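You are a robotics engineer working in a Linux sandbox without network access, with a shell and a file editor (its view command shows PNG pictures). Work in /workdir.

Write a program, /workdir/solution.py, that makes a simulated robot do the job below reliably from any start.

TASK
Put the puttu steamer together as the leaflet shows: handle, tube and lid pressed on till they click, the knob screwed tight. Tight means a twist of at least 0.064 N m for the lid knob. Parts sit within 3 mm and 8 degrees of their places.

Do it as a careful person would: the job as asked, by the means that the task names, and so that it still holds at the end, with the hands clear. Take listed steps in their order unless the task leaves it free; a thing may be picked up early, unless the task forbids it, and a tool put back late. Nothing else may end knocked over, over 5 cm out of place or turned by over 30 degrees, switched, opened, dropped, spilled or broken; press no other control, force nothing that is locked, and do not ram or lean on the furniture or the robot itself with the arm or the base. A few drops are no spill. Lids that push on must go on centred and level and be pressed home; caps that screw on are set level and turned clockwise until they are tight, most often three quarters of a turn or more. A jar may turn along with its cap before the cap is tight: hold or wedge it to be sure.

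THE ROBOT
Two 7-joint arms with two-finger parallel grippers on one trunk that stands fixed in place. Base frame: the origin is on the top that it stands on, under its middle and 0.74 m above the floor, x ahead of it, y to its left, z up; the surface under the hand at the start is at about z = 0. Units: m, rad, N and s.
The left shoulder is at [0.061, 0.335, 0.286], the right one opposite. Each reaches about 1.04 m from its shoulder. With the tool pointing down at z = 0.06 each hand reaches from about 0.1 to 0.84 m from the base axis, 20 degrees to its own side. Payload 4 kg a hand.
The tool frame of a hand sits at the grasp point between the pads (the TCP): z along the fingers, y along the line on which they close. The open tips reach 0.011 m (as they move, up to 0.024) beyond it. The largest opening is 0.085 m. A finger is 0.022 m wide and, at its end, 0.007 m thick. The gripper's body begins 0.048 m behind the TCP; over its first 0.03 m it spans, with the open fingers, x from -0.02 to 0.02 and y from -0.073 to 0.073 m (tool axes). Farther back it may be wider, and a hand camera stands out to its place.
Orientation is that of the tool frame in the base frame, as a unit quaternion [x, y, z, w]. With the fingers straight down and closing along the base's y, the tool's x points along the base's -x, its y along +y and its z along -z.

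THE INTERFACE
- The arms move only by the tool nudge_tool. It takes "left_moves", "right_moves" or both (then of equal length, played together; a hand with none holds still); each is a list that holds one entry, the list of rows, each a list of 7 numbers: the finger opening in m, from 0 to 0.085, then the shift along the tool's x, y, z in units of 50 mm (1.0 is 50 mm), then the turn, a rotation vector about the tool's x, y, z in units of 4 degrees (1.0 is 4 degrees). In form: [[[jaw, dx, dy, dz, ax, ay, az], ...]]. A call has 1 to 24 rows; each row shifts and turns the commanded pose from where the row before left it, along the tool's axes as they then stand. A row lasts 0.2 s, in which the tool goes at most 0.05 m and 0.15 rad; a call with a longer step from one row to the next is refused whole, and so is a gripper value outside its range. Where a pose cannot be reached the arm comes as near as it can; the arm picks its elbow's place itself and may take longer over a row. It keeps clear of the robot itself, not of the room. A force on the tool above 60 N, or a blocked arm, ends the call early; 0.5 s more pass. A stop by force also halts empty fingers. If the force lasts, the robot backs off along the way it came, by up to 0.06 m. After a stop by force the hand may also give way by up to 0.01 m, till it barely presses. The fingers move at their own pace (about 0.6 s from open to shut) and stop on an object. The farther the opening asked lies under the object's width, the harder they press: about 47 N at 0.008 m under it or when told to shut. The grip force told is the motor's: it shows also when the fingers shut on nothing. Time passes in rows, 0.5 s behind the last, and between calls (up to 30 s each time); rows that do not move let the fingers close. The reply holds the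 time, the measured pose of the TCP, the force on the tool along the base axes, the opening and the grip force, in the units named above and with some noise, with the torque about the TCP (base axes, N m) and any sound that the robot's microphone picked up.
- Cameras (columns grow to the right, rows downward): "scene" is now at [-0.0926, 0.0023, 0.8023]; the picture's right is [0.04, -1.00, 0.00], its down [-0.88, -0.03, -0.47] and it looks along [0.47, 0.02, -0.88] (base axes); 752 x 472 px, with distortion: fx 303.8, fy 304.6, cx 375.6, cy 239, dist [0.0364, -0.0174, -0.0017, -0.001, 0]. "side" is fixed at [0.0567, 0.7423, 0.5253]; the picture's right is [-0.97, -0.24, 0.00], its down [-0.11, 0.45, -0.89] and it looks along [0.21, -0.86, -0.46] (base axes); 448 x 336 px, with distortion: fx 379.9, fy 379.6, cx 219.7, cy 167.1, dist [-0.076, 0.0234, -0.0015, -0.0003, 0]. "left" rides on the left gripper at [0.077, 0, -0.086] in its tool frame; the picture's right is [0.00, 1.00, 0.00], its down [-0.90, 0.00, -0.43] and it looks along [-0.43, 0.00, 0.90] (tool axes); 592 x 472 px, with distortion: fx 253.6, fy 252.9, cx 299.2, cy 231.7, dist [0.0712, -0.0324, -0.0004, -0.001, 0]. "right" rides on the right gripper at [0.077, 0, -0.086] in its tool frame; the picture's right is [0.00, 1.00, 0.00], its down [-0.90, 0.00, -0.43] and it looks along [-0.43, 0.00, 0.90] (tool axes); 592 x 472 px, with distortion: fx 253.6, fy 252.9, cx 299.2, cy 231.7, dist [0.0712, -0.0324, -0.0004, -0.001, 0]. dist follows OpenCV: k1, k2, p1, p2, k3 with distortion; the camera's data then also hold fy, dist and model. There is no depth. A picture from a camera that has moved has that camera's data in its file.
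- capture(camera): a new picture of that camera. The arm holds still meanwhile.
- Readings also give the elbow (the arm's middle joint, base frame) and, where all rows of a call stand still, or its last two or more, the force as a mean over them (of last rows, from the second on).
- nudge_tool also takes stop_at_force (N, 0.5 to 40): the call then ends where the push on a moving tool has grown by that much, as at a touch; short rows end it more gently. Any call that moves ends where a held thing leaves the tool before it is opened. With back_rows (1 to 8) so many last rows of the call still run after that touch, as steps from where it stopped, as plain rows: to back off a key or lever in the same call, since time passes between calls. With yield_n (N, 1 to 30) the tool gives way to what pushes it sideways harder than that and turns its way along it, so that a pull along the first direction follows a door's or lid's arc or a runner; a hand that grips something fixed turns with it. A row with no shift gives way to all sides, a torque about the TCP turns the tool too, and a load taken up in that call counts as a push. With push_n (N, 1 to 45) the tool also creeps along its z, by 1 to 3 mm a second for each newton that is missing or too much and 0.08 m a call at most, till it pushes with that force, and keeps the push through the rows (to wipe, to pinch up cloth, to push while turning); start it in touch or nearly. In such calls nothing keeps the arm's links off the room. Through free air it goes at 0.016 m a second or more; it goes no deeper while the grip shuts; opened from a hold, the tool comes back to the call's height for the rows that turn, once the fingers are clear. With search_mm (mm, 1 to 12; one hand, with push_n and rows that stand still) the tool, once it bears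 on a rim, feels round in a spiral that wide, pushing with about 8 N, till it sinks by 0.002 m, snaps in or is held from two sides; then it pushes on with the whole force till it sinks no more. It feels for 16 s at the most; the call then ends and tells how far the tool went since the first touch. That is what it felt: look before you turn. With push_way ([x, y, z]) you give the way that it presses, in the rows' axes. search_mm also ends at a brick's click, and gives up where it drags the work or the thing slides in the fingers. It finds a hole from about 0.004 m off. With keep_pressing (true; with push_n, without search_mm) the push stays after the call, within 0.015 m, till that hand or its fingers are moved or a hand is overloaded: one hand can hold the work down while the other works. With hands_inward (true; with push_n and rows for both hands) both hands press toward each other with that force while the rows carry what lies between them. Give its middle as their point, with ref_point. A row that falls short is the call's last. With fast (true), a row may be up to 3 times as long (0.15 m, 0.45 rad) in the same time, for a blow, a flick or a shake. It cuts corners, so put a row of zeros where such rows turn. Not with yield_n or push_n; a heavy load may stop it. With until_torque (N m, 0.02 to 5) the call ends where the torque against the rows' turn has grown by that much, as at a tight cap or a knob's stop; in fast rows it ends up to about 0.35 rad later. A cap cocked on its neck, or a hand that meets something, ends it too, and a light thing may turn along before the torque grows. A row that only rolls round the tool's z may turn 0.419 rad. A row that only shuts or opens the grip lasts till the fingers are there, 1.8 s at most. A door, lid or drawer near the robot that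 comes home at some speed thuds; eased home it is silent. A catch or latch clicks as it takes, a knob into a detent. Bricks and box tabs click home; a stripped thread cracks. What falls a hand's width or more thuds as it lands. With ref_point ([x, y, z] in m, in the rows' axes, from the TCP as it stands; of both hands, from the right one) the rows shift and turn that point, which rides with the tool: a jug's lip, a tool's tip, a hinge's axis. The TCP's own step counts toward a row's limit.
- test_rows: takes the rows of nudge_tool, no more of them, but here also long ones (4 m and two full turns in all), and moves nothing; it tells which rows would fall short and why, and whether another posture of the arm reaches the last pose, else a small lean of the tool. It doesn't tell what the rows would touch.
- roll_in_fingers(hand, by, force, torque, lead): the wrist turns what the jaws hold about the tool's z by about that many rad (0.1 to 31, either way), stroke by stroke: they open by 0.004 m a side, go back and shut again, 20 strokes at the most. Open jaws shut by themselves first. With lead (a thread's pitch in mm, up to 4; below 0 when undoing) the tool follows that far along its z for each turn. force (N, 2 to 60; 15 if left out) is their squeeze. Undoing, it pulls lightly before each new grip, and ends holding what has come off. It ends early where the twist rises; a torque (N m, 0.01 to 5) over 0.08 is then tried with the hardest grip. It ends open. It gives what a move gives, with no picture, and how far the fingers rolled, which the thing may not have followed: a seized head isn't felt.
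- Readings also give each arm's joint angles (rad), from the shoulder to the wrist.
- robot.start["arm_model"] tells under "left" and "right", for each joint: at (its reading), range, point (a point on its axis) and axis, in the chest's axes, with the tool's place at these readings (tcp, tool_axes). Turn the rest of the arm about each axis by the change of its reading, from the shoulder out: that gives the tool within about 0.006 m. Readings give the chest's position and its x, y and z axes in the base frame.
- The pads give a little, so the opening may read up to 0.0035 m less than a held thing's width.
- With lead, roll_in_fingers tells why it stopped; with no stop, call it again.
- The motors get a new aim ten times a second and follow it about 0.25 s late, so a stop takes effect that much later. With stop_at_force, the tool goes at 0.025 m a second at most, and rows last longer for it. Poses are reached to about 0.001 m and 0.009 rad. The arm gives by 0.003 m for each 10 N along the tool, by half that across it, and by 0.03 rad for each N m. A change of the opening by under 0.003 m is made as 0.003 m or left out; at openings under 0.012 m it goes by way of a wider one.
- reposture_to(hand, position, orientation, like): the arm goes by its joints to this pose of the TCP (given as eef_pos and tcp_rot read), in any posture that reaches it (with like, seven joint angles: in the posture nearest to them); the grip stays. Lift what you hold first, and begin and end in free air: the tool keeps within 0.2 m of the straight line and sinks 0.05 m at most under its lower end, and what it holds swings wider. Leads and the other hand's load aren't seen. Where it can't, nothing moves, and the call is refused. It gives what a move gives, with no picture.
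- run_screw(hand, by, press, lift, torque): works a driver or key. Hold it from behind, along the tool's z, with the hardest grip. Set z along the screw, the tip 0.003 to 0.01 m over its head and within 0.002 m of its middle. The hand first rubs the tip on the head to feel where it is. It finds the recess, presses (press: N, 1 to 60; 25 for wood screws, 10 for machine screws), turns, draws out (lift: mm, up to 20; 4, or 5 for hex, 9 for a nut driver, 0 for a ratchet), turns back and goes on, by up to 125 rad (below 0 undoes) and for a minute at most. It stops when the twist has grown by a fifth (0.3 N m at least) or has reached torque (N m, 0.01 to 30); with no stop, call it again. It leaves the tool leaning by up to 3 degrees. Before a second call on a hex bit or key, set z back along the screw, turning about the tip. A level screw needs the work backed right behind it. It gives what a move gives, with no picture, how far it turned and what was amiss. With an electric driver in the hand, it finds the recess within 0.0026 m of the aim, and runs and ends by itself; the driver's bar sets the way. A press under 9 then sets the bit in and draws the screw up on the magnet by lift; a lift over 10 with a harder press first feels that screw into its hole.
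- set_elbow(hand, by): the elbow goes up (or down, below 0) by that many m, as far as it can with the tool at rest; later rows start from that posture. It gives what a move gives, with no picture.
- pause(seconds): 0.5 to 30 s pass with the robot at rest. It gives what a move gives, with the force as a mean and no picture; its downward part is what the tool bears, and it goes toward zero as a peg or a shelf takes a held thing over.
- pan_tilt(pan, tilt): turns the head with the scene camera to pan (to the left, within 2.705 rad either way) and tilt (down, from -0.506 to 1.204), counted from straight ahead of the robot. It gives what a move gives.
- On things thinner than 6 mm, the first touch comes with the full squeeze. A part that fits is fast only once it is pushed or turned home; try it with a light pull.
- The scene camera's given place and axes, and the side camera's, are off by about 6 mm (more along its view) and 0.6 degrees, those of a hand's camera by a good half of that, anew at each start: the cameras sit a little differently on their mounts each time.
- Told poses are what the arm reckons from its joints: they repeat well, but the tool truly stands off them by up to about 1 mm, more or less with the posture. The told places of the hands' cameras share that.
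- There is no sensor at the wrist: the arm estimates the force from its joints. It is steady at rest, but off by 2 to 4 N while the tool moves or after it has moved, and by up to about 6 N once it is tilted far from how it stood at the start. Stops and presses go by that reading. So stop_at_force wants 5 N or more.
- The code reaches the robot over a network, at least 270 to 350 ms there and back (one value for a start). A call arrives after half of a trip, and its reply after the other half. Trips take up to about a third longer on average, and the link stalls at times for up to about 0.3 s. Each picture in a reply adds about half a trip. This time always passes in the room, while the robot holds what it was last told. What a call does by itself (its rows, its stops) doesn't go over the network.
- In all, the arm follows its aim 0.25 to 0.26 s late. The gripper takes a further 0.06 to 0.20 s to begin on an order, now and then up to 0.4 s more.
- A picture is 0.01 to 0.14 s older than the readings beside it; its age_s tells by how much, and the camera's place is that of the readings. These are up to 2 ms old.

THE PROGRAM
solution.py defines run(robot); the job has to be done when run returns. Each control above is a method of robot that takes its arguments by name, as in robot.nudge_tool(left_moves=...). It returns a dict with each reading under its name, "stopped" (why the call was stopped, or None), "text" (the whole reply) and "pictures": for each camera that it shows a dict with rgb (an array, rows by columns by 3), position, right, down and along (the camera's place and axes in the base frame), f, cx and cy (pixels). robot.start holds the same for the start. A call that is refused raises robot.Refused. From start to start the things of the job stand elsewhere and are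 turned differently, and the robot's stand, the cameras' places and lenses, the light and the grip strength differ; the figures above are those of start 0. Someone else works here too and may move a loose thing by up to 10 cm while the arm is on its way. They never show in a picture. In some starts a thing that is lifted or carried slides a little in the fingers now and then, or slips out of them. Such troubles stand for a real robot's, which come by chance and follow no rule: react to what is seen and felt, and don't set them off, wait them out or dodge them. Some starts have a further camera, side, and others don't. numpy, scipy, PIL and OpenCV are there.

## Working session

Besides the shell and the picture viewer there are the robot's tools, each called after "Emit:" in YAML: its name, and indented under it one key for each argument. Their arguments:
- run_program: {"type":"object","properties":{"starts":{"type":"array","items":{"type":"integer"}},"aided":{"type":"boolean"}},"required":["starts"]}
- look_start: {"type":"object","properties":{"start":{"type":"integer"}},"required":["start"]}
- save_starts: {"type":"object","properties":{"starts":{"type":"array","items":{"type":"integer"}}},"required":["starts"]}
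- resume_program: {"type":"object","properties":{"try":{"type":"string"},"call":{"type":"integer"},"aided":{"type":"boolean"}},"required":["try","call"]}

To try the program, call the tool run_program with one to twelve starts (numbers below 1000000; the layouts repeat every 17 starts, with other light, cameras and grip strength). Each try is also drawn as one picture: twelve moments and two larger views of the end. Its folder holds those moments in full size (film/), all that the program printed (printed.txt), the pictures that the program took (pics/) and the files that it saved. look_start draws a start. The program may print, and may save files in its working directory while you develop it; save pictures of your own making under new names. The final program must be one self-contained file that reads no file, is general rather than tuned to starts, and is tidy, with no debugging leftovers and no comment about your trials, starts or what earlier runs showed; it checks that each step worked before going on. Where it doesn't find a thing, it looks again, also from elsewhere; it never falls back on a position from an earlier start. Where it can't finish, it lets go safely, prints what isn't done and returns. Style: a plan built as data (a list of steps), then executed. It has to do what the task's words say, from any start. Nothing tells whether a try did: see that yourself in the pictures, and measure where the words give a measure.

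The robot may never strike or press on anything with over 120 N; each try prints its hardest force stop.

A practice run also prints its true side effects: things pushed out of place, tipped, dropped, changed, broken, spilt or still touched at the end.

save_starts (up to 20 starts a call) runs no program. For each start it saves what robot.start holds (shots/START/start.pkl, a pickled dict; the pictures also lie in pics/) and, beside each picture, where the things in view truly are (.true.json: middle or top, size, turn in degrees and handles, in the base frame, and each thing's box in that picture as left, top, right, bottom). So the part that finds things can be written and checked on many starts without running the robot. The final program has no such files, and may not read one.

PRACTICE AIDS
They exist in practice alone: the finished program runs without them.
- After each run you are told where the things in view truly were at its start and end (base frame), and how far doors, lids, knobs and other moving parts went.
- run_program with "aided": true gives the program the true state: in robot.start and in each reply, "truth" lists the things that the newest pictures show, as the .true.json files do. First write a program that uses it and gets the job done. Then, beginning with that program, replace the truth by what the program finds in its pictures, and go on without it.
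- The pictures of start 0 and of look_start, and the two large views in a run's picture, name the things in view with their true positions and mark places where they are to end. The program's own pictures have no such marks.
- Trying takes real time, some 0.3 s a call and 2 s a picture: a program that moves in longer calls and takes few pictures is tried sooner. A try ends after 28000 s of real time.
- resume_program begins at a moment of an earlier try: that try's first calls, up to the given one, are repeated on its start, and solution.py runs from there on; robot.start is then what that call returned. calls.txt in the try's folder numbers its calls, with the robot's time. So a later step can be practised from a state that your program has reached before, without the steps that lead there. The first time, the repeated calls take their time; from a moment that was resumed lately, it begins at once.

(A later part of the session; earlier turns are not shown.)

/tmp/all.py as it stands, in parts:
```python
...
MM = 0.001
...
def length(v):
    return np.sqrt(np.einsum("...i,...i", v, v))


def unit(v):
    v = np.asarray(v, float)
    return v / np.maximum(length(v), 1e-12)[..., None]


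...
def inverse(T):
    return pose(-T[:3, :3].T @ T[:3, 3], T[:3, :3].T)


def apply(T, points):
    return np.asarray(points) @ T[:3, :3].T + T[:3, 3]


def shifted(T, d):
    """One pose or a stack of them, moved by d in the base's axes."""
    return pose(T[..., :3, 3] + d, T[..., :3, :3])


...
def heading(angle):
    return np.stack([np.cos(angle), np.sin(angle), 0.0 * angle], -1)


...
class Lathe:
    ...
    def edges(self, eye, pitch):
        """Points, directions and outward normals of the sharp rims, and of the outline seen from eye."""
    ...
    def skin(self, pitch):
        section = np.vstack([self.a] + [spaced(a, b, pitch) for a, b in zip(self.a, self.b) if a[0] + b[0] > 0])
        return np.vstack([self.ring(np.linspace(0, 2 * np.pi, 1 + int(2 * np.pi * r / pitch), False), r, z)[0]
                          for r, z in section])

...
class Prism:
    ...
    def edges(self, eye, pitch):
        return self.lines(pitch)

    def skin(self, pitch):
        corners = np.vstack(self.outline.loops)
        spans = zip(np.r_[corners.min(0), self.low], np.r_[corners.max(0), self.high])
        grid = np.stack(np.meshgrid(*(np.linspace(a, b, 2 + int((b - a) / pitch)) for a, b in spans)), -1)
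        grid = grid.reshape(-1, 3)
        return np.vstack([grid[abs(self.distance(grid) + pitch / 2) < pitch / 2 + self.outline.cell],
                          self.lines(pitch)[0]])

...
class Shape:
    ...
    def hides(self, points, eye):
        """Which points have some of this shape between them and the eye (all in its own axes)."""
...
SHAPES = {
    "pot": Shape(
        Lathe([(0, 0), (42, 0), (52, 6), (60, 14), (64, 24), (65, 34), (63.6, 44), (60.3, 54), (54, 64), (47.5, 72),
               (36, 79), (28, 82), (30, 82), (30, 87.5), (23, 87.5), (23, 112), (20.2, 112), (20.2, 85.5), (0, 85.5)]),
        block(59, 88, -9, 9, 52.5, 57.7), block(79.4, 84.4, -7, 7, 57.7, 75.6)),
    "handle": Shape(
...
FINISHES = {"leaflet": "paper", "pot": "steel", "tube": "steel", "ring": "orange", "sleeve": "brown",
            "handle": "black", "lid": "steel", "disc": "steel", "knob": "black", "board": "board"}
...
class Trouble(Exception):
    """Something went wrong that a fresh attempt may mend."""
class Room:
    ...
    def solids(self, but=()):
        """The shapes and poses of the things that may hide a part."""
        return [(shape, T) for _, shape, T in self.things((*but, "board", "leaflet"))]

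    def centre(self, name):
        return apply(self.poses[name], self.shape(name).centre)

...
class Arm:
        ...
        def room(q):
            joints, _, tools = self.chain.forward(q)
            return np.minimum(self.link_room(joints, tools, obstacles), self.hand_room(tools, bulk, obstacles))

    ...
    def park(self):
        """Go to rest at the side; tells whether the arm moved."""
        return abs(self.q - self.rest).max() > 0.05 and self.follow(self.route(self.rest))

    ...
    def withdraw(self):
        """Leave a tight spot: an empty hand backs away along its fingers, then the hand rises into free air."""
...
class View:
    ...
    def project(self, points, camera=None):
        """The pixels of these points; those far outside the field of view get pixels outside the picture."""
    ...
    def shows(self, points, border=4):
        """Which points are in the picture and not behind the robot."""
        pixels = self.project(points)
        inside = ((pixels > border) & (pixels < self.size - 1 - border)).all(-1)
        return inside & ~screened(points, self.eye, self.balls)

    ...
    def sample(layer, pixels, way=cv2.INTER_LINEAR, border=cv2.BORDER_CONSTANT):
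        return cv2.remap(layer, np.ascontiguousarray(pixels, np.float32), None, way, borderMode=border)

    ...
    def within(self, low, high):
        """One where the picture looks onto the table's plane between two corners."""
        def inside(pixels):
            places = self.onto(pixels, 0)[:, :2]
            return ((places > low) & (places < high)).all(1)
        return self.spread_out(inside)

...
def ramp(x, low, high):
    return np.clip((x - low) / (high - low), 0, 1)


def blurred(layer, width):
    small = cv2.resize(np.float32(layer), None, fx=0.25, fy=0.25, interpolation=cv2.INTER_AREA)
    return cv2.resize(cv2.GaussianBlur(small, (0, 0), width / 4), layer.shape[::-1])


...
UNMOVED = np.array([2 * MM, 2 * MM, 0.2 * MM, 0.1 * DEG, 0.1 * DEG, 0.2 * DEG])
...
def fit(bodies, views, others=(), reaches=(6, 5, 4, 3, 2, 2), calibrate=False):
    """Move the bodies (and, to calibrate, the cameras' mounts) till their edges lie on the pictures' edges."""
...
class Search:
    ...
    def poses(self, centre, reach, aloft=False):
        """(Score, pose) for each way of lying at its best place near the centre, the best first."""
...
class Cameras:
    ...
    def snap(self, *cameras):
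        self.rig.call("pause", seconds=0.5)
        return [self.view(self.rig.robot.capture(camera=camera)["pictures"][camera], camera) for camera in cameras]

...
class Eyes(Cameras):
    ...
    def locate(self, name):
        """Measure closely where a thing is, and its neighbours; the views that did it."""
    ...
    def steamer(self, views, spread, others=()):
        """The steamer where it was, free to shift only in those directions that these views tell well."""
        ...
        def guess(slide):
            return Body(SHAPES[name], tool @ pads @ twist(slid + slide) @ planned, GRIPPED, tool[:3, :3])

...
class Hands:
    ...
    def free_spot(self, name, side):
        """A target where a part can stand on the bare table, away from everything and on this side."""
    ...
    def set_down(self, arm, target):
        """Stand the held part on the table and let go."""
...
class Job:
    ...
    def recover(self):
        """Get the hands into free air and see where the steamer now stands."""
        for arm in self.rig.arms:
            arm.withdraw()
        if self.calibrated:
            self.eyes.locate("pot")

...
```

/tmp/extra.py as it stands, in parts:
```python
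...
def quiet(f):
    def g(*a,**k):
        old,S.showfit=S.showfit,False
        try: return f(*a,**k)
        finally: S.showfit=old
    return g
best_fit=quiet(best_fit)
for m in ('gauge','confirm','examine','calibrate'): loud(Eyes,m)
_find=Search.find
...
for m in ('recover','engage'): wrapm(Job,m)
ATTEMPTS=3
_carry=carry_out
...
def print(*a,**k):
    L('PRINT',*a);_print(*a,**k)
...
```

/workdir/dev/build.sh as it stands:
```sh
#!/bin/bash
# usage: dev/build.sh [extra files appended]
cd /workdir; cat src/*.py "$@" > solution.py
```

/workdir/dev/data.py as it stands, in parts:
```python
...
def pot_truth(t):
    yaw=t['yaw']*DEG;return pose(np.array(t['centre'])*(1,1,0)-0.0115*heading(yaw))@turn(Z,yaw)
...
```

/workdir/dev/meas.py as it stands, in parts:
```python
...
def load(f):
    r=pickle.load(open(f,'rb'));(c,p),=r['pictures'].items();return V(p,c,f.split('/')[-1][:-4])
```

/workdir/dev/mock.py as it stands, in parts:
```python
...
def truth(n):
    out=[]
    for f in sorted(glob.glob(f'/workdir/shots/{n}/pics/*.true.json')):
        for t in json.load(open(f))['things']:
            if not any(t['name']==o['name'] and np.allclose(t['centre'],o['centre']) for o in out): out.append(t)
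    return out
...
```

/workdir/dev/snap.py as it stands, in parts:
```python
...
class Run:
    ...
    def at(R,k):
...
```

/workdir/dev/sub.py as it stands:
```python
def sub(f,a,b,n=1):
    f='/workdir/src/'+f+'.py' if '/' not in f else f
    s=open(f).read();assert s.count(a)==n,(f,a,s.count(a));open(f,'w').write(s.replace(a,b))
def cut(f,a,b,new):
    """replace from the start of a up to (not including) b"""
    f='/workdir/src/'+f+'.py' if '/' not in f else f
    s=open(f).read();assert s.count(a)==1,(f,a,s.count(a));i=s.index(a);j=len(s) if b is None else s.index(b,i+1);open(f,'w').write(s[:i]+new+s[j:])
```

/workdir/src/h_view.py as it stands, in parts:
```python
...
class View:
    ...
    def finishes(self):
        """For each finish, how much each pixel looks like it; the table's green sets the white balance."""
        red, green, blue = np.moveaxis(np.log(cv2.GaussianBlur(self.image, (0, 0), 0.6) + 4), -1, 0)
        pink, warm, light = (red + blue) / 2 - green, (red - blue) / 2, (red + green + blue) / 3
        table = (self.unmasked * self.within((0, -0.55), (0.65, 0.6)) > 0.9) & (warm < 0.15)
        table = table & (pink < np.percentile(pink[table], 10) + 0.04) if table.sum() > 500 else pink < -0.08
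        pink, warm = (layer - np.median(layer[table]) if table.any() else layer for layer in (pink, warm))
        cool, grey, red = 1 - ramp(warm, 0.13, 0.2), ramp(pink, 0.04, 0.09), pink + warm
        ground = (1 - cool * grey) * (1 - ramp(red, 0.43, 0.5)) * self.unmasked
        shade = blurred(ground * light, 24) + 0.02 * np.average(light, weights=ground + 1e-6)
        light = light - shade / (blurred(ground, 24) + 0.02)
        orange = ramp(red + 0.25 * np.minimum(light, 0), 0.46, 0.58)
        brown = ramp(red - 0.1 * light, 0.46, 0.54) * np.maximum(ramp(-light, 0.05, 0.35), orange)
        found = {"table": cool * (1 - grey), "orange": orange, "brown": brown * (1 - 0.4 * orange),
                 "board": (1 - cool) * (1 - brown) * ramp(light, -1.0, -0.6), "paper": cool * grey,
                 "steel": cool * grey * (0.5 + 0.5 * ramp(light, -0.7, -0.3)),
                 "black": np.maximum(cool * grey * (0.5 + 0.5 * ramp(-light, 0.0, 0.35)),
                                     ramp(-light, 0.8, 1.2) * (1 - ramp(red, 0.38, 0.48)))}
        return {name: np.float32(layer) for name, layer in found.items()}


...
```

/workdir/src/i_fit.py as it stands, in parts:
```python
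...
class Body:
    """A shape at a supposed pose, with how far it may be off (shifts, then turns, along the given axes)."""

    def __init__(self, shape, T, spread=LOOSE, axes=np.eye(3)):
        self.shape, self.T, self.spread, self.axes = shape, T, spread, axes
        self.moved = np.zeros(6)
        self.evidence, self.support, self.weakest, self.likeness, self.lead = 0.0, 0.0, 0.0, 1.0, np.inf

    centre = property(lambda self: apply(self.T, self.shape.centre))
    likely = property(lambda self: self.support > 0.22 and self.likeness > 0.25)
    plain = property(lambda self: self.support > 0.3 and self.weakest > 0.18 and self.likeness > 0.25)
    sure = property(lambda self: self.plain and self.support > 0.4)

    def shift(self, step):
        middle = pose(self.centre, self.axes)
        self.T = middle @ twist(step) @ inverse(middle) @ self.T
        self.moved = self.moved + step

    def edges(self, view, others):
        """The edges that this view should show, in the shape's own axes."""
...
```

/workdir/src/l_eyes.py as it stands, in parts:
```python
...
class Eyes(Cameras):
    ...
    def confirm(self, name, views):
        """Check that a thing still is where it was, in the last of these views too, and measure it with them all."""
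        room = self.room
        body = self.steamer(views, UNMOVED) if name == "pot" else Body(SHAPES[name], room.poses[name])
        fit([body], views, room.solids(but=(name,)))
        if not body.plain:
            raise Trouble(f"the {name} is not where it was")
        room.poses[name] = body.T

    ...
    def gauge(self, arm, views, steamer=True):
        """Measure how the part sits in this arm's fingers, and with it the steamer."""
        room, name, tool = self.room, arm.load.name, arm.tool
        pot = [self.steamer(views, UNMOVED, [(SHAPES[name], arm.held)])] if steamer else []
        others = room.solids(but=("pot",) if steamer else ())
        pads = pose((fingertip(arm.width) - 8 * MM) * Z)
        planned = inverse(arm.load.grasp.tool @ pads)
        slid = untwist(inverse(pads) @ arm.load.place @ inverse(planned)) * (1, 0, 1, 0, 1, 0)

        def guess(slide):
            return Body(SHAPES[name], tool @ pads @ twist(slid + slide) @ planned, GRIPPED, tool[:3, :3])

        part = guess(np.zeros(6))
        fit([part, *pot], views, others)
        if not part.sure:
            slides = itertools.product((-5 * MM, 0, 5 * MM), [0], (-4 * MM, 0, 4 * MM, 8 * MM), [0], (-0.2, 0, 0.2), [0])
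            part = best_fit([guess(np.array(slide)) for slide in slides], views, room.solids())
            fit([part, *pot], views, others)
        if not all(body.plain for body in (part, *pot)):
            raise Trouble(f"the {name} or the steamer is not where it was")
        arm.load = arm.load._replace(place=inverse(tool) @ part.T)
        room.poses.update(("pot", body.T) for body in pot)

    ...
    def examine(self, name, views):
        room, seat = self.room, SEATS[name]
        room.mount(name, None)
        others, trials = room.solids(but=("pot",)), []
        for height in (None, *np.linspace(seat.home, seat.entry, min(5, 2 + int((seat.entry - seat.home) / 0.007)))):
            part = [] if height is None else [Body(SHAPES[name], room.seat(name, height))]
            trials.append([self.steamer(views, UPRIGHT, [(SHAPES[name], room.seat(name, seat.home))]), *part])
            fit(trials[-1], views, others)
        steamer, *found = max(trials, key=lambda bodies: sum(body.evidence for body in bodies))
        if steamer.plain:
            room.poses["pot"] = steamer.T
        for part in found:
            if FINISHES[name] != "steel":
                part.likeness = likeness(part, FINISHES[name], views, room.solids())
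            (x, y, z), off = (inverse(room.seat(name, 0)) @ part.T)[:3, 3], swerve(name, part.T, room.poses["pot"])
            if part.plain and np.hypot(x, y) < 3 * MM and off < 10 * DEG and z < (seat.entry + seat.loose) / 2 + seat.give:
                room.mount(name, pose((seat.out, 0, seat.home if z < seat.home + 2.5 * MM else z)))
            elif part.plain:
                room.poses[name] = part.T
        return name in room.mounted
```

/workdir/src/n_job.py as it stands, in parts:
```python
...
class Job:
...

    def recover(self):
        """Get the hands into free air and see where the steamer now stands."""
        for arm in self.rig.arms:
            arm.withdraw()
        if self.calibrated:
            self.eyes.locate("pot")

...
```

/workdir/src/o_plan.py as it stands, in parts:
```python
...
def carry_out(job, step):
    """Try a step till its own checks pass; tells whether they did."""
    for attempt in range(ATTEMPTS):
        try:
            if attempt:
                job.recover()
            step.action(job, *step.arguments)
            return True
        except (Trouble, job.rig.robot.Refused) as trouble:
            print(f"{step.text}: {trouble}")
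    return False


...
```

View /tmp/a.png

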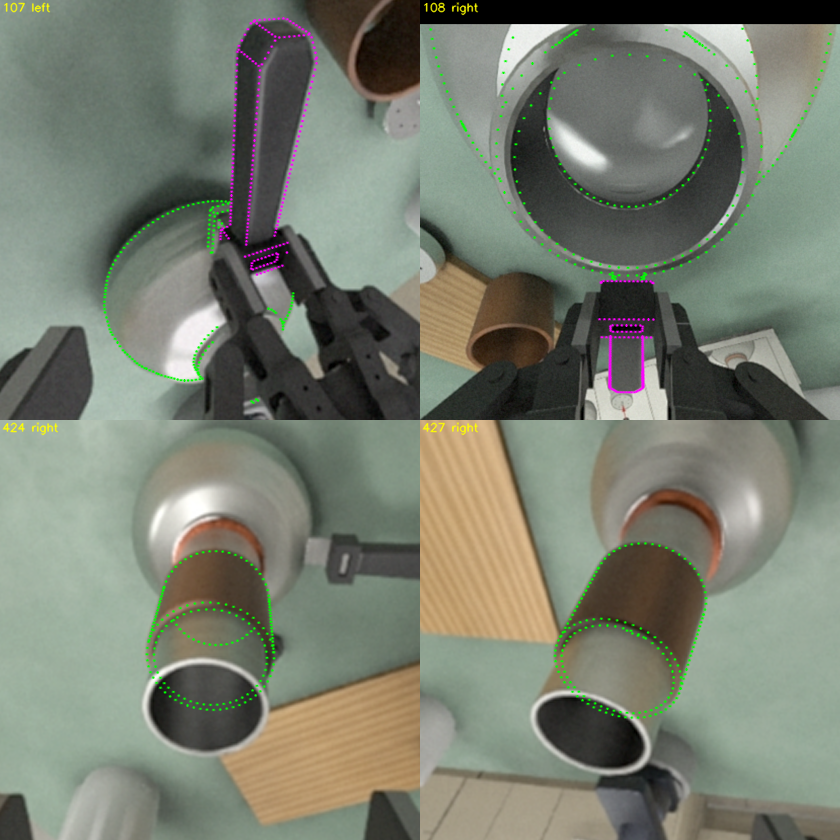

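```bash
cd /workdir; export OMP_NUM_THREADS=1 OPENBLAS_NUM_THREADS=1; ls runs | tail -22 | tr '\n' ' '; for d in runs/02[5-9]*; do [ -f $d/spy.pkl ] && echo -n "$d "; done; echo; cat > /tmp/a.py <<'E'
exec(open('/workdir/dev/snap.py').read())
def chan(v):
    red, green, blue = np.moveaxis(np.log(cv2.GaussianBlur(v.image, (0, 0), 0.6) + 4), -1, 0)
    pink, warm, light = (red + blue) / 2 - green, (red - blue) / 2, (red + green + blue) / 3
    table = (v.unmasked * v.within((0, -0.55), (0.65, 0.6)) > 0.9) & (warm < 0.15)
    table = table & (pink < np.percentile(pink[table], 10) + 0.04) if table.sum() > 500 else pink < -0.08
    pink, warm = (layer - np.median(layer[table]) if table.any() else layer for layer in (pink, warm))
    cool, grey, red = 1 - ramp(warm, 0.13, 0.2), ramp(pink, 0.04, 0.09), pink + warm
    ground = (1 - cool * grey) * (1 - ramp(red, 0.43, 0.5)) * v.unmasked
    shade = blurred(ground * light, 24) + 0.02 * np.average(light, weights=ground + 1e-6)
    light2 = light - shade / (blurred(ground, 24) + 0.02)
    return np.dstack([pink,warm,light2,light-np.median(light[table])]).astype(np.float32)
out=[]
def collect(tag,v,name,T,others=(),shape=None):
    shape=shape or SHAPES[name]
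    pts=apply(T,shape.skin(2*MM if name!='board' else 6*MM));seen=pts[v.shows(pts)]
    for sh,U in [(shape,T),*others]:
        if len(seen): seen=seen[~sh.hides(apply(inverse(U), seen + MM * unit(v.eye - seen)), apply(inverse(U), v.eye))]
    if len(seen)<60: return
    if not hasattr(v,'ch'): v.ch=chan(v)
    px=np.unique(np.round(v.project(seen)).astype(int),axis=0)
    if len(px)<60: return
    out.append((tag,name,v.camera,v.ch[px[:,1],px[:,0]][::max(1,len(px)//300)]))
for f in sorted(glob.glob('runs/02[6-9]*/spy.pkl')):
    R=Run(f.split('/')[1]);done=set()
    last=max(range(len(R.snaps)),key=lambda k:len(R.snaps[k]['poses']))
    for k,s in enumerate(R.snaps):
        if not s['extra'] or len(s['poses'])<5: continue
        try: j,s,a=R.at(k)
        except Exception as e: continue
        for i,v in zip(s['extra'][1][1],j.search.views):
            if i in done: continue
            done.add(i)
            for name in ('sleeve','ring'):
                if name in j.room.poses and name in v.truth and length(j.room.centre(name)-v.truth[name]['centre'])<0.003: collect(R.folder[-10:],v,name,j.room.poses[name],j.room.solids(but=(name,)))
                elif name in j.room.mounted: collect(R.folder[-10:],v,name,j.room.poses['pot']@j.room.mounted[name],j.room.solids())
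            for T in j.room.boards: collect(R.folder[-10:],v,'board',T,j.room.solids())
pickle.dump(out,open('/tmp/col.pkl','wb'))
for tag in sorted({o[0] for o in out}):
    for name in ('sleeve','ring','board'):
        for cam in ('scene','hand'):
            d=[o[3] for o in out if o[0]==tag and o[1]==name and (o[2]=='scene')==(cam=='scene')]
            if d and cam=='hand':
                d=np.vstack(d);print(tag,name[:3],'pink',np.percentile(d[:,0],[10,50,90]),'warm',np.percentile(d[:,1],[10,50,90]),'light',np.percentile(d[:,2],[10,50,90]),np.percentile(d[:,3],[10,50,90]))
E
timeout 560 python /tmp/a.py 2>&1 | tail -40
```

```text
023_start3 023_start5 024_start0 024_start1 024_start2 024_start3 024_start4 024_start5 024_start6 024_start7 024_start8 025_start13 025_start23 025_start5 025_start6 026_start0 027_start0 027_start3 028_start0 028_start2 029_start1 029_start2 runs/026_start0 runs/027_start0 runs/027_start3 runs/028_start0 runs/028_start2 runs/029_start1 runs/029_start2 
026_start0 sle pink [0.05 0.09 0.13] warm [0.25 0.47 0.55] light [-1.05 -0.78 -0.39] [-1.28 -0.99 -0.57]
026_start0 rin pink [0.09 0.14 0.2 ] warm [0.45 0.62 0.86] light [-1.02 -0.36  0.06] [-1.13 -0.48 -0.05]
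026_start0 boa pink [0.03 0.06 0.08] warm [0.2  0.31 0.36] light [-0.3   0.05  0.16] [-0.44  0.04  0.2 ]
027_start0 rin pink [0.11 0.18 0.24] warm [0.3  0.56 0.81] light [-0.9  -0.25  0.05] [-1.02 -0.37  0.03]
027_start0 boa pink [0.03 0.06 0.1 ] warm [0.15 0.3  0.36] light [-0.37  0.05  0.18] [-0.48  0.08  0.3 ]
027_start3 sle pink [0.06 0.1  0.15] warm [0.29 0.47 0.56] light [-1.58 -0.88 -0.38] [-1.76 -1.11 -0.59]
027_start3 rin pink [0.1  0.18 0.24] warm [0.34 0.58 0.84] light [-1.01 -0.35  0.02] [-1.11 -0.46 -0.05]
027_start3 boa pink [0.02 0.06 0.09] warm [0.14 0.31 0.36] light [-0.45  0.05  0.18] [-0.59  0.03  0.23]
028_start0 sle pink [0.05 0.11 0.16] warm [0.23 0.43 0.58] light [-1.62 -0.75 -0.25] [-1.86 -0.98 -0.42]
028_start0 rin pink [0.1  0.16 0.22] warm [0.39 0.57 0.85] light [-1.04 -0.28  0.04] [-1.03 -0.24  0.13]
028_start0 boa pink [0.03 0.06 0.09] warm [0.15 0.31 0.36] light [-0.35  0.04  0.18] [-0.48  0.06  0.3 ]
028_start2 sle pink [0.03 0.08 0.14] warm [0.15 0.32 0.44] light [-1.18 -0.62  0.02] [-1.79 -1.21 -0.46]
028_start2 rin pink [0.1  0.17 0.24] warm [0.32 0.53 0.77] light [-0.9  -0.31  0.  ] [-0.98 -0.41 -0.04]
028_start2 boa pink [0.03 0.06 0.1 ] warm [0.09 0.3  0.34] light [-0.33  0.05  0.2 ] [-0.54  0.03  0.29]
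029_start1 sle pink [0.05 0.09 0.14] warm [0.18 0.36 0.49] light [-1.22 -0.51 -0.06] [-1.96 -1.03 -0.54]
029_start1 rin pink [0.11 0.18 0.23] warm [0.29 0.53 0.77] light [-0.83 -0.25  0.14] [-1.05 -0.45 -0.03]
029_start1 boa pink [0.03 0.06 0.1 ] warm [0.11 0.31 0.35] light [-0.4   0.04  0.19] [-0.59  0.04  0.28]
029_start2 sle pink [0.03 0.08 0.15] warm [0.15 0.32 0.46] light [-1.05 -0.52  0.06] [-1.78 -1.08 -0.36]
029_start2 rin pink [0.09 0.13 0.17] warm [0.42 0.56 0.85] light [-1.03 -0.33  0.06] [-1.08 -0.38 -0.  ]
029_start2 boa pink [0.02 0.05 0.09] warm [0.06 0.3  0.35] light [-0.44  0.06  0.22] [-0.68 -0.01  0.26]
```

```bash
cd /workdir; export OMP_NUM_THREADS=1 OPENBLAS_NUM_THREADS=1; cat > /tmp/b.py <<'E'
import pickle,numpy as np
np.set_printoptions(precision=2,suppress=True,linewidth=200)
out=pickle.load(open('/tmp/col.pkl','rb'))
def ramp(x,a,b): return np.clip((x-a)/(b-a),0,1)
def old(pink,warm,light,la):
    red=pink+warm;orange = ramp(red + 0.25 * np.minimum(light, 0), 0.46, 0.58)
    return ramp(red - 0.1 * light, 0.46, 0.54) * np.maximum(ramp(-light, 0.05, 0.35), orange)*(1-.4*orange)
def new(k,a,b):
    def f(pink,warm,light,la):
        red=pink+warm;orange = ramp(red + 0.25 * np.minimum(light, 0), 0.46, 0.58)
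        return ramp(warm,.13,.2)*ramp(red-k*la,a,b)*(1-.4*orange)
    return f
for nm,f in [('old',old),('.3',new(.3,.55,.68)),('.3b',new(.3,.5,.62)),('.5',new(.5,.62,.8)),('.2',new(.2,.48,.58))]:
  for cam in (0,1):
    print(nm,cam,*[(name,np.percentile([f(*o[3].T).mean() for o in out if o[1]==name and (o[2]=='scene')==cam] or [0],[0,10,50,90,100])) for name in ('sleeve','board')])
E
python /tmp/b.py; cat dev/reg2.py | head -40 | cut -c1-200
```

```text
old 0 ('sleeve', array([0.  , 0.17, 0.71, 0.89, 0.98])) ('board', array([0.  , 0.  , 0.  , 0.02, 0.16]))
old 1 ('sleeve', array([0.58, 0.66, 0.75, 0.8 , 0.86])) ('board', array([0.  , 0.  , 0.01, 0.03, 0.03]))
.3 0 ('sleeve', array([0.14, 0.59, 0.83, 0.93, 1.  ])) ('board', array([0.  , 0.  , 0.03, 0.08, 0.32]))
.3 1 ('sleeve', array([0.65, 0.71, 0.76, 0.81, 0.85])) ('board', array([0.  , 0.  , 0.01, 0.02, 0.02]))
.3b 0 ('sleeve', array([0.28, 0.63, 0.87, 0.96, 1.  ])) ('board', array([0.  , 0.01, 0.05, 0.12, 0.38]))
.3b 1 ('sleeve', array([0.73, 0.77, 0.81, 0.85, 0.9 ])) ('board', array([0.  , 0.01, 0.02, 0.03, 0.04]))
.5 0 ('sleeve', array([0.22, 0.65, 0.85, 0.94, 1.  ])) ('board', array([0.  , 0.  , 0.04, 0.12, 0.38]))
.5 1 ('sleeve', array([0.69, 0.74, 0.78, 0.82, 0.85])) ('board', array([0.  , 0.  , 0.01, 0.02, 0.03]))
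.2 0 ('sleeve', array([0.15, 0.56, 0.85, 0.95, 1.  ])) ('board', array([0.  , 0.  , 0.03, 0.09, 0.3 ]))
.2 1 ('sleeve', array([0.68, 0.73, 0.78, 0.84, 0.88])) ('board', array([0.  , 0.01, 0.01, 0.03, 0.03]))
"""global identification from the calibration views"""
exec(open('/workdir/dev/snap.py').read())
for f in sys.argv[1:]:
    d=calibrated('/workdir/runs/024_start'+f);room=d.room;room.poses['pot']=d.pot;vs=d.tagged('scene')[-1:]+d.tagged('pot')
    t0=time.time();measure_table(room,vs[0]);d.eyes.update(vs,('leaflet',));d.eyes.find_boards(vs);d.eyes.update(vs,THINGS[2:])
    tr={}
    for v in d.views[:12][::-1]+d.views[12:]: tr={**v.truth,**tr}
    tr.update(vs[0].truth);out=[]
    for n in SEATS:
        if n not in room.poses: out.append(n+':none');continue
        e=length(room.centre(n)-tr[n]['centre'])*1e3
        if e>8: out.append(f"{n}:{e:.0f}(at {min(tr,key=lambda o:length(room.centre(n)-tr[o]['centre']))})")
    print(f,*out,f'{time.time()-t0:.0f}s',flush=True)
```

```bash
cd /workdir; export OMP_NUM_THREADS=1 OPENBLAS_NUM_THREADS=1; PYTHONPATH=dev python - <<'E'
from sub import *
sub('h_view','''        pink, warm = (layer - np.median(layer[table]) if table.any() else layer for layer in (pink, warm))
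        cool, grey, red = 1 - ramp(warm, 0.13, 0.2), ramp(pink, 0.04, 0.09), pink + warm
        ground = (1 - cool * grey) * (1 - ramp(red, 0.43, 0.5)) * self.unmasked
''','''        pink, warm, light = (layer - np.median(layer[table]) if table.any() else layer for layer in (pink, warm, light))
        cool, grey, red = 1 - ramp(warm, 0.13, 0.2), ramp(pink, 0.04, 0.09), pink + warm
        brown = (1 - cool) * ramp(red - 0.3 * light, 0.5, 0.62)
        ground = (1 - cool * grey) * (1 - brown) * self.unmasked
''')
sub('h_view','''        brown = ramp(red - 0.1 * light, 0.46, 0.54) * np.maximum(ramp(-light, 0.05, 0.35), orange)
''','')
E
cat dev/sub.py | head -12; python dev/reg2.py 0 1 2 3 4 5 7 8 2>&1 | tail; cat > /tmp/a.py <<'E'
exec(open('/workdir/dev/snap.py').read())
def stats(body,views,others):
    res=[]
    for v in views:
        e=body.edges(v,others)
        if len(e.points)<25: continue
        points, ways = apply(body.T, e.points), e.ways @ body.T[:3, :3].T
        px=v.project(points);along=v.project(points+0.1*MM*ways)-px;across=unit(along[:,::-1]*(-1,1))
        steps=np.arange(-9,9.1,0.5);line=px[:,None]+across[:,None]*steps[:,None]
        col=sum(v.sample(v.image,line+k*unit(along)[:,None],cv2.INTER_CUBIC,cv2.BORDER_REPLICATE) for k in(-1,0,1))/3
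        ch=length(col[:,2:]-col[:,:-2])/v.contrast;b,h,a=ch[:,:-2],ch[:,1:-1],ch[:,2:];pk=(h>=b)&(h>a)&(h>0.25);s=steps[2:-2]
        w=np.minimum(h,1)*pk
        near=abs(s)<=1.0;far=(abs(s)>=3)
        res.append((len(px),w[:,near].max(1).mean(),w[:,far].mean()*near.sum(),pk[:,near].max(1).mean(),pk[:,far].mean()*near.sum()))
    r=np.array(res) if res else np.zeros((1,5))+1e-9
    return np.average(r[:,1:],0,r[:,0])
rows=[];rng=np.random.default_rng(0)
for f in sorted(glob.glob('runs/02[7-9]*/spy.pkl')):
    R=Run(f.split('/')[1]);ks=[k for k,s in enumerate(R.snaps) if s['what']=='gauge' or s['what']=='confirm' and s['args'][0]=='pot']
    for k in ks[::2]:
        j,s,a=R.at(k);views=a[1];room=j.room
        if 'pot' not in s['truth'] or s['kw']: continue
        Tt=pot_truth(s['truth']['pot'])
        if length((Tt-room.poses['pot'])[:2,3])>0.003: continue
        held=[(SHAPES[a[0].load.name],a[0].held)] if s['what']=='gauge' else []
        T0=room.poses['pot'].copy()
        for d in (0,5,10,25,60):
            room.poses['pot']=shifted(T0,heading(rng.uniform(0,7))*d*MM)
            b=j.eyes.steamer(views,UNMOVED,held);o=room.solids(but=('pot',))+held;fit([b],views,o)
            rows.append((d,length((b.T-Tt)[:2,3])*1e3,b.support,b.weakest,*stats(b,views,o),len(views)))
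rows=np.array(rows);np.save('/tmp/rows.npy',rows)
for nm,m in (('true',(rows[:,0]==0)),('off 3-8',(rows[:,1]>3)&(rows[:,1]<8)),('off>8',rows[:,1]>8)):
    r=rows[m];q=[0,5,50,95,100];print(nm,len(r),'\n sup',np.percentile(r[:,2],q),'weak',np.percentile(r[:,3],q),'\n w-ch',np.percentile(r[:,4]-r[:,5],q),'pk-ch',np.percentile(r[:,6]-r[:,7],q),'sup-ch',np.percentile(r[:,2]-.5*r[:,5],q))
E
timeout 500 python /tmp/a.py 2>&1 | tail
```

```text
def sub(f,a,b,n=1):
    f='/workdir/src/'+f+'.py' if '/' not in f else f
    s=open(f).read();assert s.count(a)==n,(f,a,s.count(a));open(f,'w').write(s.replace(a,b))
def cut(f,a,b,new):
    """replace from the start of a up to (not including) b"""
    f='/workdir/src/'+f+'.py' if '/' not in f else f
    s=open(f).read();assert s.count(a)==1,(f,a,s.count(a));i=s.index(a);j=len(s) if b is None else s.index(b,i+1);open(f,'w').write(s[:i]+new+s[j:])
0 26s
1 30s
2 tube:none 26s
3 tube:22(at tube) lid:29(at lid) 25s
4 handle:21(at handle) disc:686(at lid) tube:none lid:522(at ring) 34s
5 tube:none lid:18(at lid) 23s
7 29s
8 lid:none 28s
true 62 
 sup [0.23 0.31 0.4  0.53 0.55] weak [0.23 0.27 0.38 0.51 0.55] 
 w-ch [0.16 0.29 0.48 0.57 0.65] pk-ch [0.11 0.19 0.38 0.49 0.59] sup-ch [0.07 0.16 0.26 0.36 0.41]
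off 3-8 45 
 sup [0.12 0.13 0.2  0.35 0.38] weak [0.08 0.11 0.16 0.33 0.38] 
 w-ch [-0.04 -0.02  0.05  0.31  0.38] pk-ch [-0.07 -0.03  0.05  0.2   0.33] sup-ch [-0.03 -0.02  0.04  0.18  0.22]
off>8 160 
 sup [0.05 0.07 0.1  0.19 0.24] weak [0.03 0.05 0.09 0.18 0.24] 
 w-ch [-0.08 -0.04 -0.    0.08  0.16] pk-ch [-0.1  -0.05 -0.    0.06  0.17] sup-ch [-0.05 -0.04 -0.01  0.04  0.1 ]
```

```bash
cd /workdir; python - <<'E'
import re,glob
for f in sorted(glob.glob('runs/02[89]*/log.txt')):
    L=open(f).read().split('\n');print(f)
    out=[]
    for i,l in enumerate(L):
        m=re.search(r'examine #(\d+) (\w+)',l)
        if m:
            best=None;none=None
            for x in L[i+1:]:
                if ' = ' in x: res=x.split(' = ')[1];break
                ev=sum(map(int,re.findall(r'ev(-?\d+)',x)))
                if '|' not in x: none=ev
                elif best is None or ev>best[0]: best=(ev,re.findall(r's(0\.\d+) w(0\.\d+)',x),re.findall(r' e(\[[^\]]*\])',x)[-1])
            out.append(f"  {m[2]} gain{best[0]-none} pot{best[1][0][0]} part{best[1][1]} e{best[2]} {res[:26]}")
    print('\n'.join(out[:16]))
E
```

```text
runs/028_start0/log.txt
  handle gain384 pot0.43 part('0.52', '0.45') e[-0.6 -0.8  1.6] True [82.  0. 58.]
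  handle gain223 pot0.44 part('0.42', '0.37') e[-0.3 -0.2  0.1] True [82.  0. 58.]
  ring gain369 pot0.46 part('0.67', '0.60') e[-0.2 -0.3  0.3] True [  0.    0.  110.8]
  ring gain182 pot0.48 part('0.62', '0.59') e[-0.1  0.  -0.7] True [ 0.   0.  87.5]
  disc gain192 pot0.43 part('0.59', '0.42') e[ 0.  -0.5 -0.3] True [  0.    0.  105.3]
  tube gain520 pot0.35 part('0.55', '0.47') e[ 0.1 -0.4  0.6] True [ 0.  0. 97.]
  sleeve gain372 pot0.47 part('0.58', '0.57') e[0.2 0.7 0.5] True [  0.    0.  139.5]
  lid gain286 pot0.46 part('0.65', '0.65') e[-0.  -0.4 -0. ] True [  0.   0. 227.]
  knob gain121 pot0.51 part('0.49', '0.48') e[-0.1  0.4  0.1] True [  0.    0.  243.3]
  knob gain206 pot0.54 part('0.65', '0.65') e[-0.3  0.3  0.9] True [  0.    0.  239.5]
runs/028_start2/log.txt
  handle gain306 pot0.35 part('0.48', '0.41') e[-0.6 -0.4  0.4] True [82.  0. 58.]
  handle gain256 pot0.40 part('0.43', '0.38') e[-1.  -1.  -0.4] True [82.  0. 58.]
  ring gain404 pot0.40 part('0.66', '0.65') e[-0.9 -0.2 -0.2] True [  0.    0.  110.1]
  ring gain148 pot0.42 part('0.70', '0.69') e[-0.4 -0.  -0.7] True [ 0.   0.  87.5]
  disc gain171 pot0.49 part('0.67', '0.67') e[ 0.5 -0.3  1. ] True [  0.    0.  105.3]
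runs/029_start1/log.txt
  handle gain350 pot0.46 part('0.53', '0.42') e[-0.4 -0.1  0.4] False 
  handle gain143 pot0.49 part('0.36', '0.33') e[-0.1 -0.4  2.4] True [82.  0. 58.]
  handle gain252 pot0.44 part('0.39', '0.32') e[-1.3 -0.8 -1.4] True [82.  0. 58.]
  ring gain385 pot0.38 part('0.61', '0.52') e[ 0.3  0.2 -0.1] True [  0.    0.  109.3]
  ring gain127 pot0.48 part('0.58', '0.53') e[ 0.4  0.2 -1.4] True [ 0.   0.  87.5]
  disc gain249 pot0.42 part('0.54', '0.43') e[ 0.5 -0.7  0.3] True [  0.    0.  105.3]
  tube gain441 pot0.36 part('0.47', '0.42') e[-0.5 -0.3  0.9] True [ 0.  0. 97.]
  sleeve gain341 pot0.44 part('0.51', '0.50') e[-0.5  0.7  0.6] False 
  sleeve gain290 pot0.48 part('0.50', '0.42') e[-0.5  0.4  1.4] False 
  sleeve gain346 pot0.53 part('0.58', '0.56') e[-0.4  0.7  0.6] False 
  sleeve gain311 pot0.54 part('0.57', '0.55') e[-0.4  0.7  0.9] False 
runs/029_start2/log.txt
```

```bash
cd /workdir; export OMP_NUM_THREADS=1 OPENBLAS_NUM_THREADS=1; PYTHONPATH=dev python - <<'E'
from sub import *
sub('i_fit','''    likely = property(lambda self: self.support > 0.22 and self.likeness > 0.25)
''','''    likely = property(lambda self: self.support > 0.22 and self.likeness > 0.25)
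    steady = property(lambda self: self.likely and self.weakest > 0.17)
''')
sub('l_eyes','''        fit([body], views, room.solids(but=(name,)))
        if not body.plain:''','''        fit([body], views, room.solids(but=(name,)))
        if not (body.steady if name == "pot" else body.plain):''')
cut('l_eyes','''        part = guess(np.zeros(6))''','''        arm.load = arm.load._replace(place''','''        part = guess(np.zeros(6))
        fit([part, *pot], views, others)
        for good, pivots in (("sure", (-0.2, 0, 0.2)), ("plain", (-1.0, -0.7, -0.45, 0.45, 0.7, 1.0))):
            if not getattr(part, good):
                slides = itertools.product((-5 * MM, 0, 5 * MM), [0], (-4 * MM, 0, 4 * MM, 8 * MM), [0], pivots, [0])
                part = best_fit([part, *(guess(np.array(slide)) for slide in slides)], views, room.solids())
                fit([part, *pot], views, others)
        if not all(body.steady for body in (part, *pot)):
            raise Trouble(f"the {name} or the steamer is not where it was")
''')
sub('l_eyes','''            if FINISHES[name] != "steel":
''','''            if name == "ring":  # by its edges alone it might be taken for its ledge
''')
sub('l_eyes','''        if steamer.plain:
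            room.poses["pot"] = steamer.T''','''        if steamer.steady:
            room.poses["pot"] = steamer.T''')
sub('l_eyes','''            if part.plain and np.hypot(x, y)''','''            if part.steady and np.hypot(x, y)''')
cut('n_job','''    def recover(self):''',None,'''    def recover(self, afresh):
        """Get the hands into free air and see where the steamer now stands; to begin afresh, set a held part down."""
        for arm in self.rig.arms:
            arm.withdraw()
        if afresh:
            self.clear_hands()
        if self.calibrated:
            self.eyes.locate("pot")

    def clear_hands(self):
        for arm in self.rig.arms:
            arm.withdraw()
        if arm := self.holder:
            self.hands.set_down(arm, self.hands.free_spot(arm.load.name, arm.side))
        for arm in self.rig.arms:
            arm.park()
''')
sub('o_plan','job.recover()','job.recover(afresh=attempt % 3 == 0)')
sub('/workdir/dev/spy.py',"best_fit=quiet(best_fit)","best_fit=quiet(best_fit)\nfor m in ('fitted','refined'): setattr(Search,m,quiet(getattr(Search,m)))")
sub('/workdir/dev/spy.py',"ATTEMPTS=3","ATTEMPTS=5")
E
cat dev/spy.py dev/exp_knob.py > /tmp/extra.py; dev/build.sh /tmp/extra.py; python dev/dry.py 0 2>&1 | tail -5
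```

```text
0 [tube 0s] turn0 l:w26 lean0 tilt0 [handle 1s] r:w46 lean25 tilt25 [handle 1s] l:w7 lean0 tilt0 [ring 1s] [ring 1s] r:w12 lean0 tilt0 [disc 1s] l:w52 lean60 tilt35 [tube 1s] [tube 0s] r:w60 lean0 tilt0 [sleeve 1s] r:w59 lean0 tilt0 [lid 3s] [lid 0s] l:w26 lean0 tilt0 [knob 1s] r:w52 lean70 tilt70 l:w26 lean0 tilt0 [knob 1s] | calls 282 pics 98 sim 516 cpu 13
```

Emit:
run_program:
  starts: [17,1]
  aided: true

```text
start 17: the program ran to its end; ended at 1256 s after 537 calls; force stops 0; side effects: none; picture: runs/030_start17/film.png
truly, at the start (base frame, m): puttu pot middle [0.234, -0.038, 0.056], turned -108.0 degrees; gasket ring middle [0.334, 0.18, 0.015], turned 72.0 degrees; steam disc middle [0.249, 0.257, 0.023], turned -41.0 degrees; wooden grip sleeve middle [0.435, -0.218, 0.039], turned 47.0 degrees; puttu tube middle [0.453, 0.073, 0.028], turned -77.0 degrees; tube lid middle [0.373, -0.331, 0.021], turned 37.0 degrees; lid knob middle [0.293, -0.267, 0.021], turned -111.0 degrees; pot handle middle [0.21, -0.313, 0.021], turned -178.0 degrees; puttu steamer leaflet middle [0.609, -0.179, 0.133], turned -85.0 degrees; parts board middle [0.338, 0.238, 0.005], turned -93.0 degrees; parts board middle [0.324, -0.257, 0.005], turned -89.0 degrees
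truly, at the end (base frame, m): puttu pot middle [0.235, -0.038, 0.056], turned -108.0 degrees; gasket ring middle [0.239, -0.027, 0.093], turned 57.0 degrees; steam disc middle [0.239, -0.027, 0.118], turned -54.0 degrees; wooden grip sleeve middle [0.239, -0.026, 0.169], turned 90.0 degrees; puttu tube middle [0.239, -0.027, 0.167], turned -137.0 degrees; tube lid middle [0.238, -0.027, 0.238], turned 75.0 degrees; lid knob middle [0.238, -0.027, 0.251], turned -98.0 degrees; pot handle middle [0.198, -0.149, 0.069], turned -109.0 degrees
The steamer is put together.

start 1: the program ran to its end; ended at 1302 s after 574 calls; force stops 0; side effects: none; picture: runs/030_start1/film.png
truly, at the start (base frame, m): puttu pot middle [0.325, -0.098, 0.056], turned -29.0 degrees; gasket ring middle [0.438, 0.149, 0.015], turned 103.0 degrees; steam disc middle [0.331, 0.049, 0.023], turned -138.0 degrees; wooden grip sleeve middle [0.456, -0.279, 0.034], turned -45.0 degrees; puttu tube middle [0.347, 0.14, 0.038], turned 49.0 degrees; tube lid middle [0.431, -0.399, 0.021], turned 15.0 degrees; lid knob middle [0.304, -0.214, 0.011], turned 16.0 degrees; pot handle middle [0.291, -0.426, 0.021], turned 70.0 degrees; puttu steamer leaflet middle [0.623, -0.253, 0.133], turned -91.0 degrees; parts board middle [0.314, 0.131, 0.005], turned -97.0 degrees; parts board middle [0.321, -0.371, 0.005], turned -92.0 degrees
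truly, at the end (base frame, m): puttu pot middle [0.325, -0.098, 0.056], turned -27.0 degrees; gasket ring middle [0.315, -0.093, 0.093], turned 78.0 degrees; steam disc middle [0.315, -0.093, 0.118], turned -150.0 degrees; wooden grip sleeve middle [0.314, -0.093, 0.169], turned -14.0 degrees; puttu tube middle [0.315, -0.093, 0.167], turned 53.0 degrees; tube lid middle [0.315, -0.093, 0.238], turned -95.0 degrees; lid knob middle [0.315, -0.093, 0.251], turned 156.0 degrees; pot handle middle [0.429, -0.152, 0.069], turned -27.0 degrees
slide the sleeve onto the tube: the left arm refuses a move: it found no way there; nothing moved
The steamer is put together.
```

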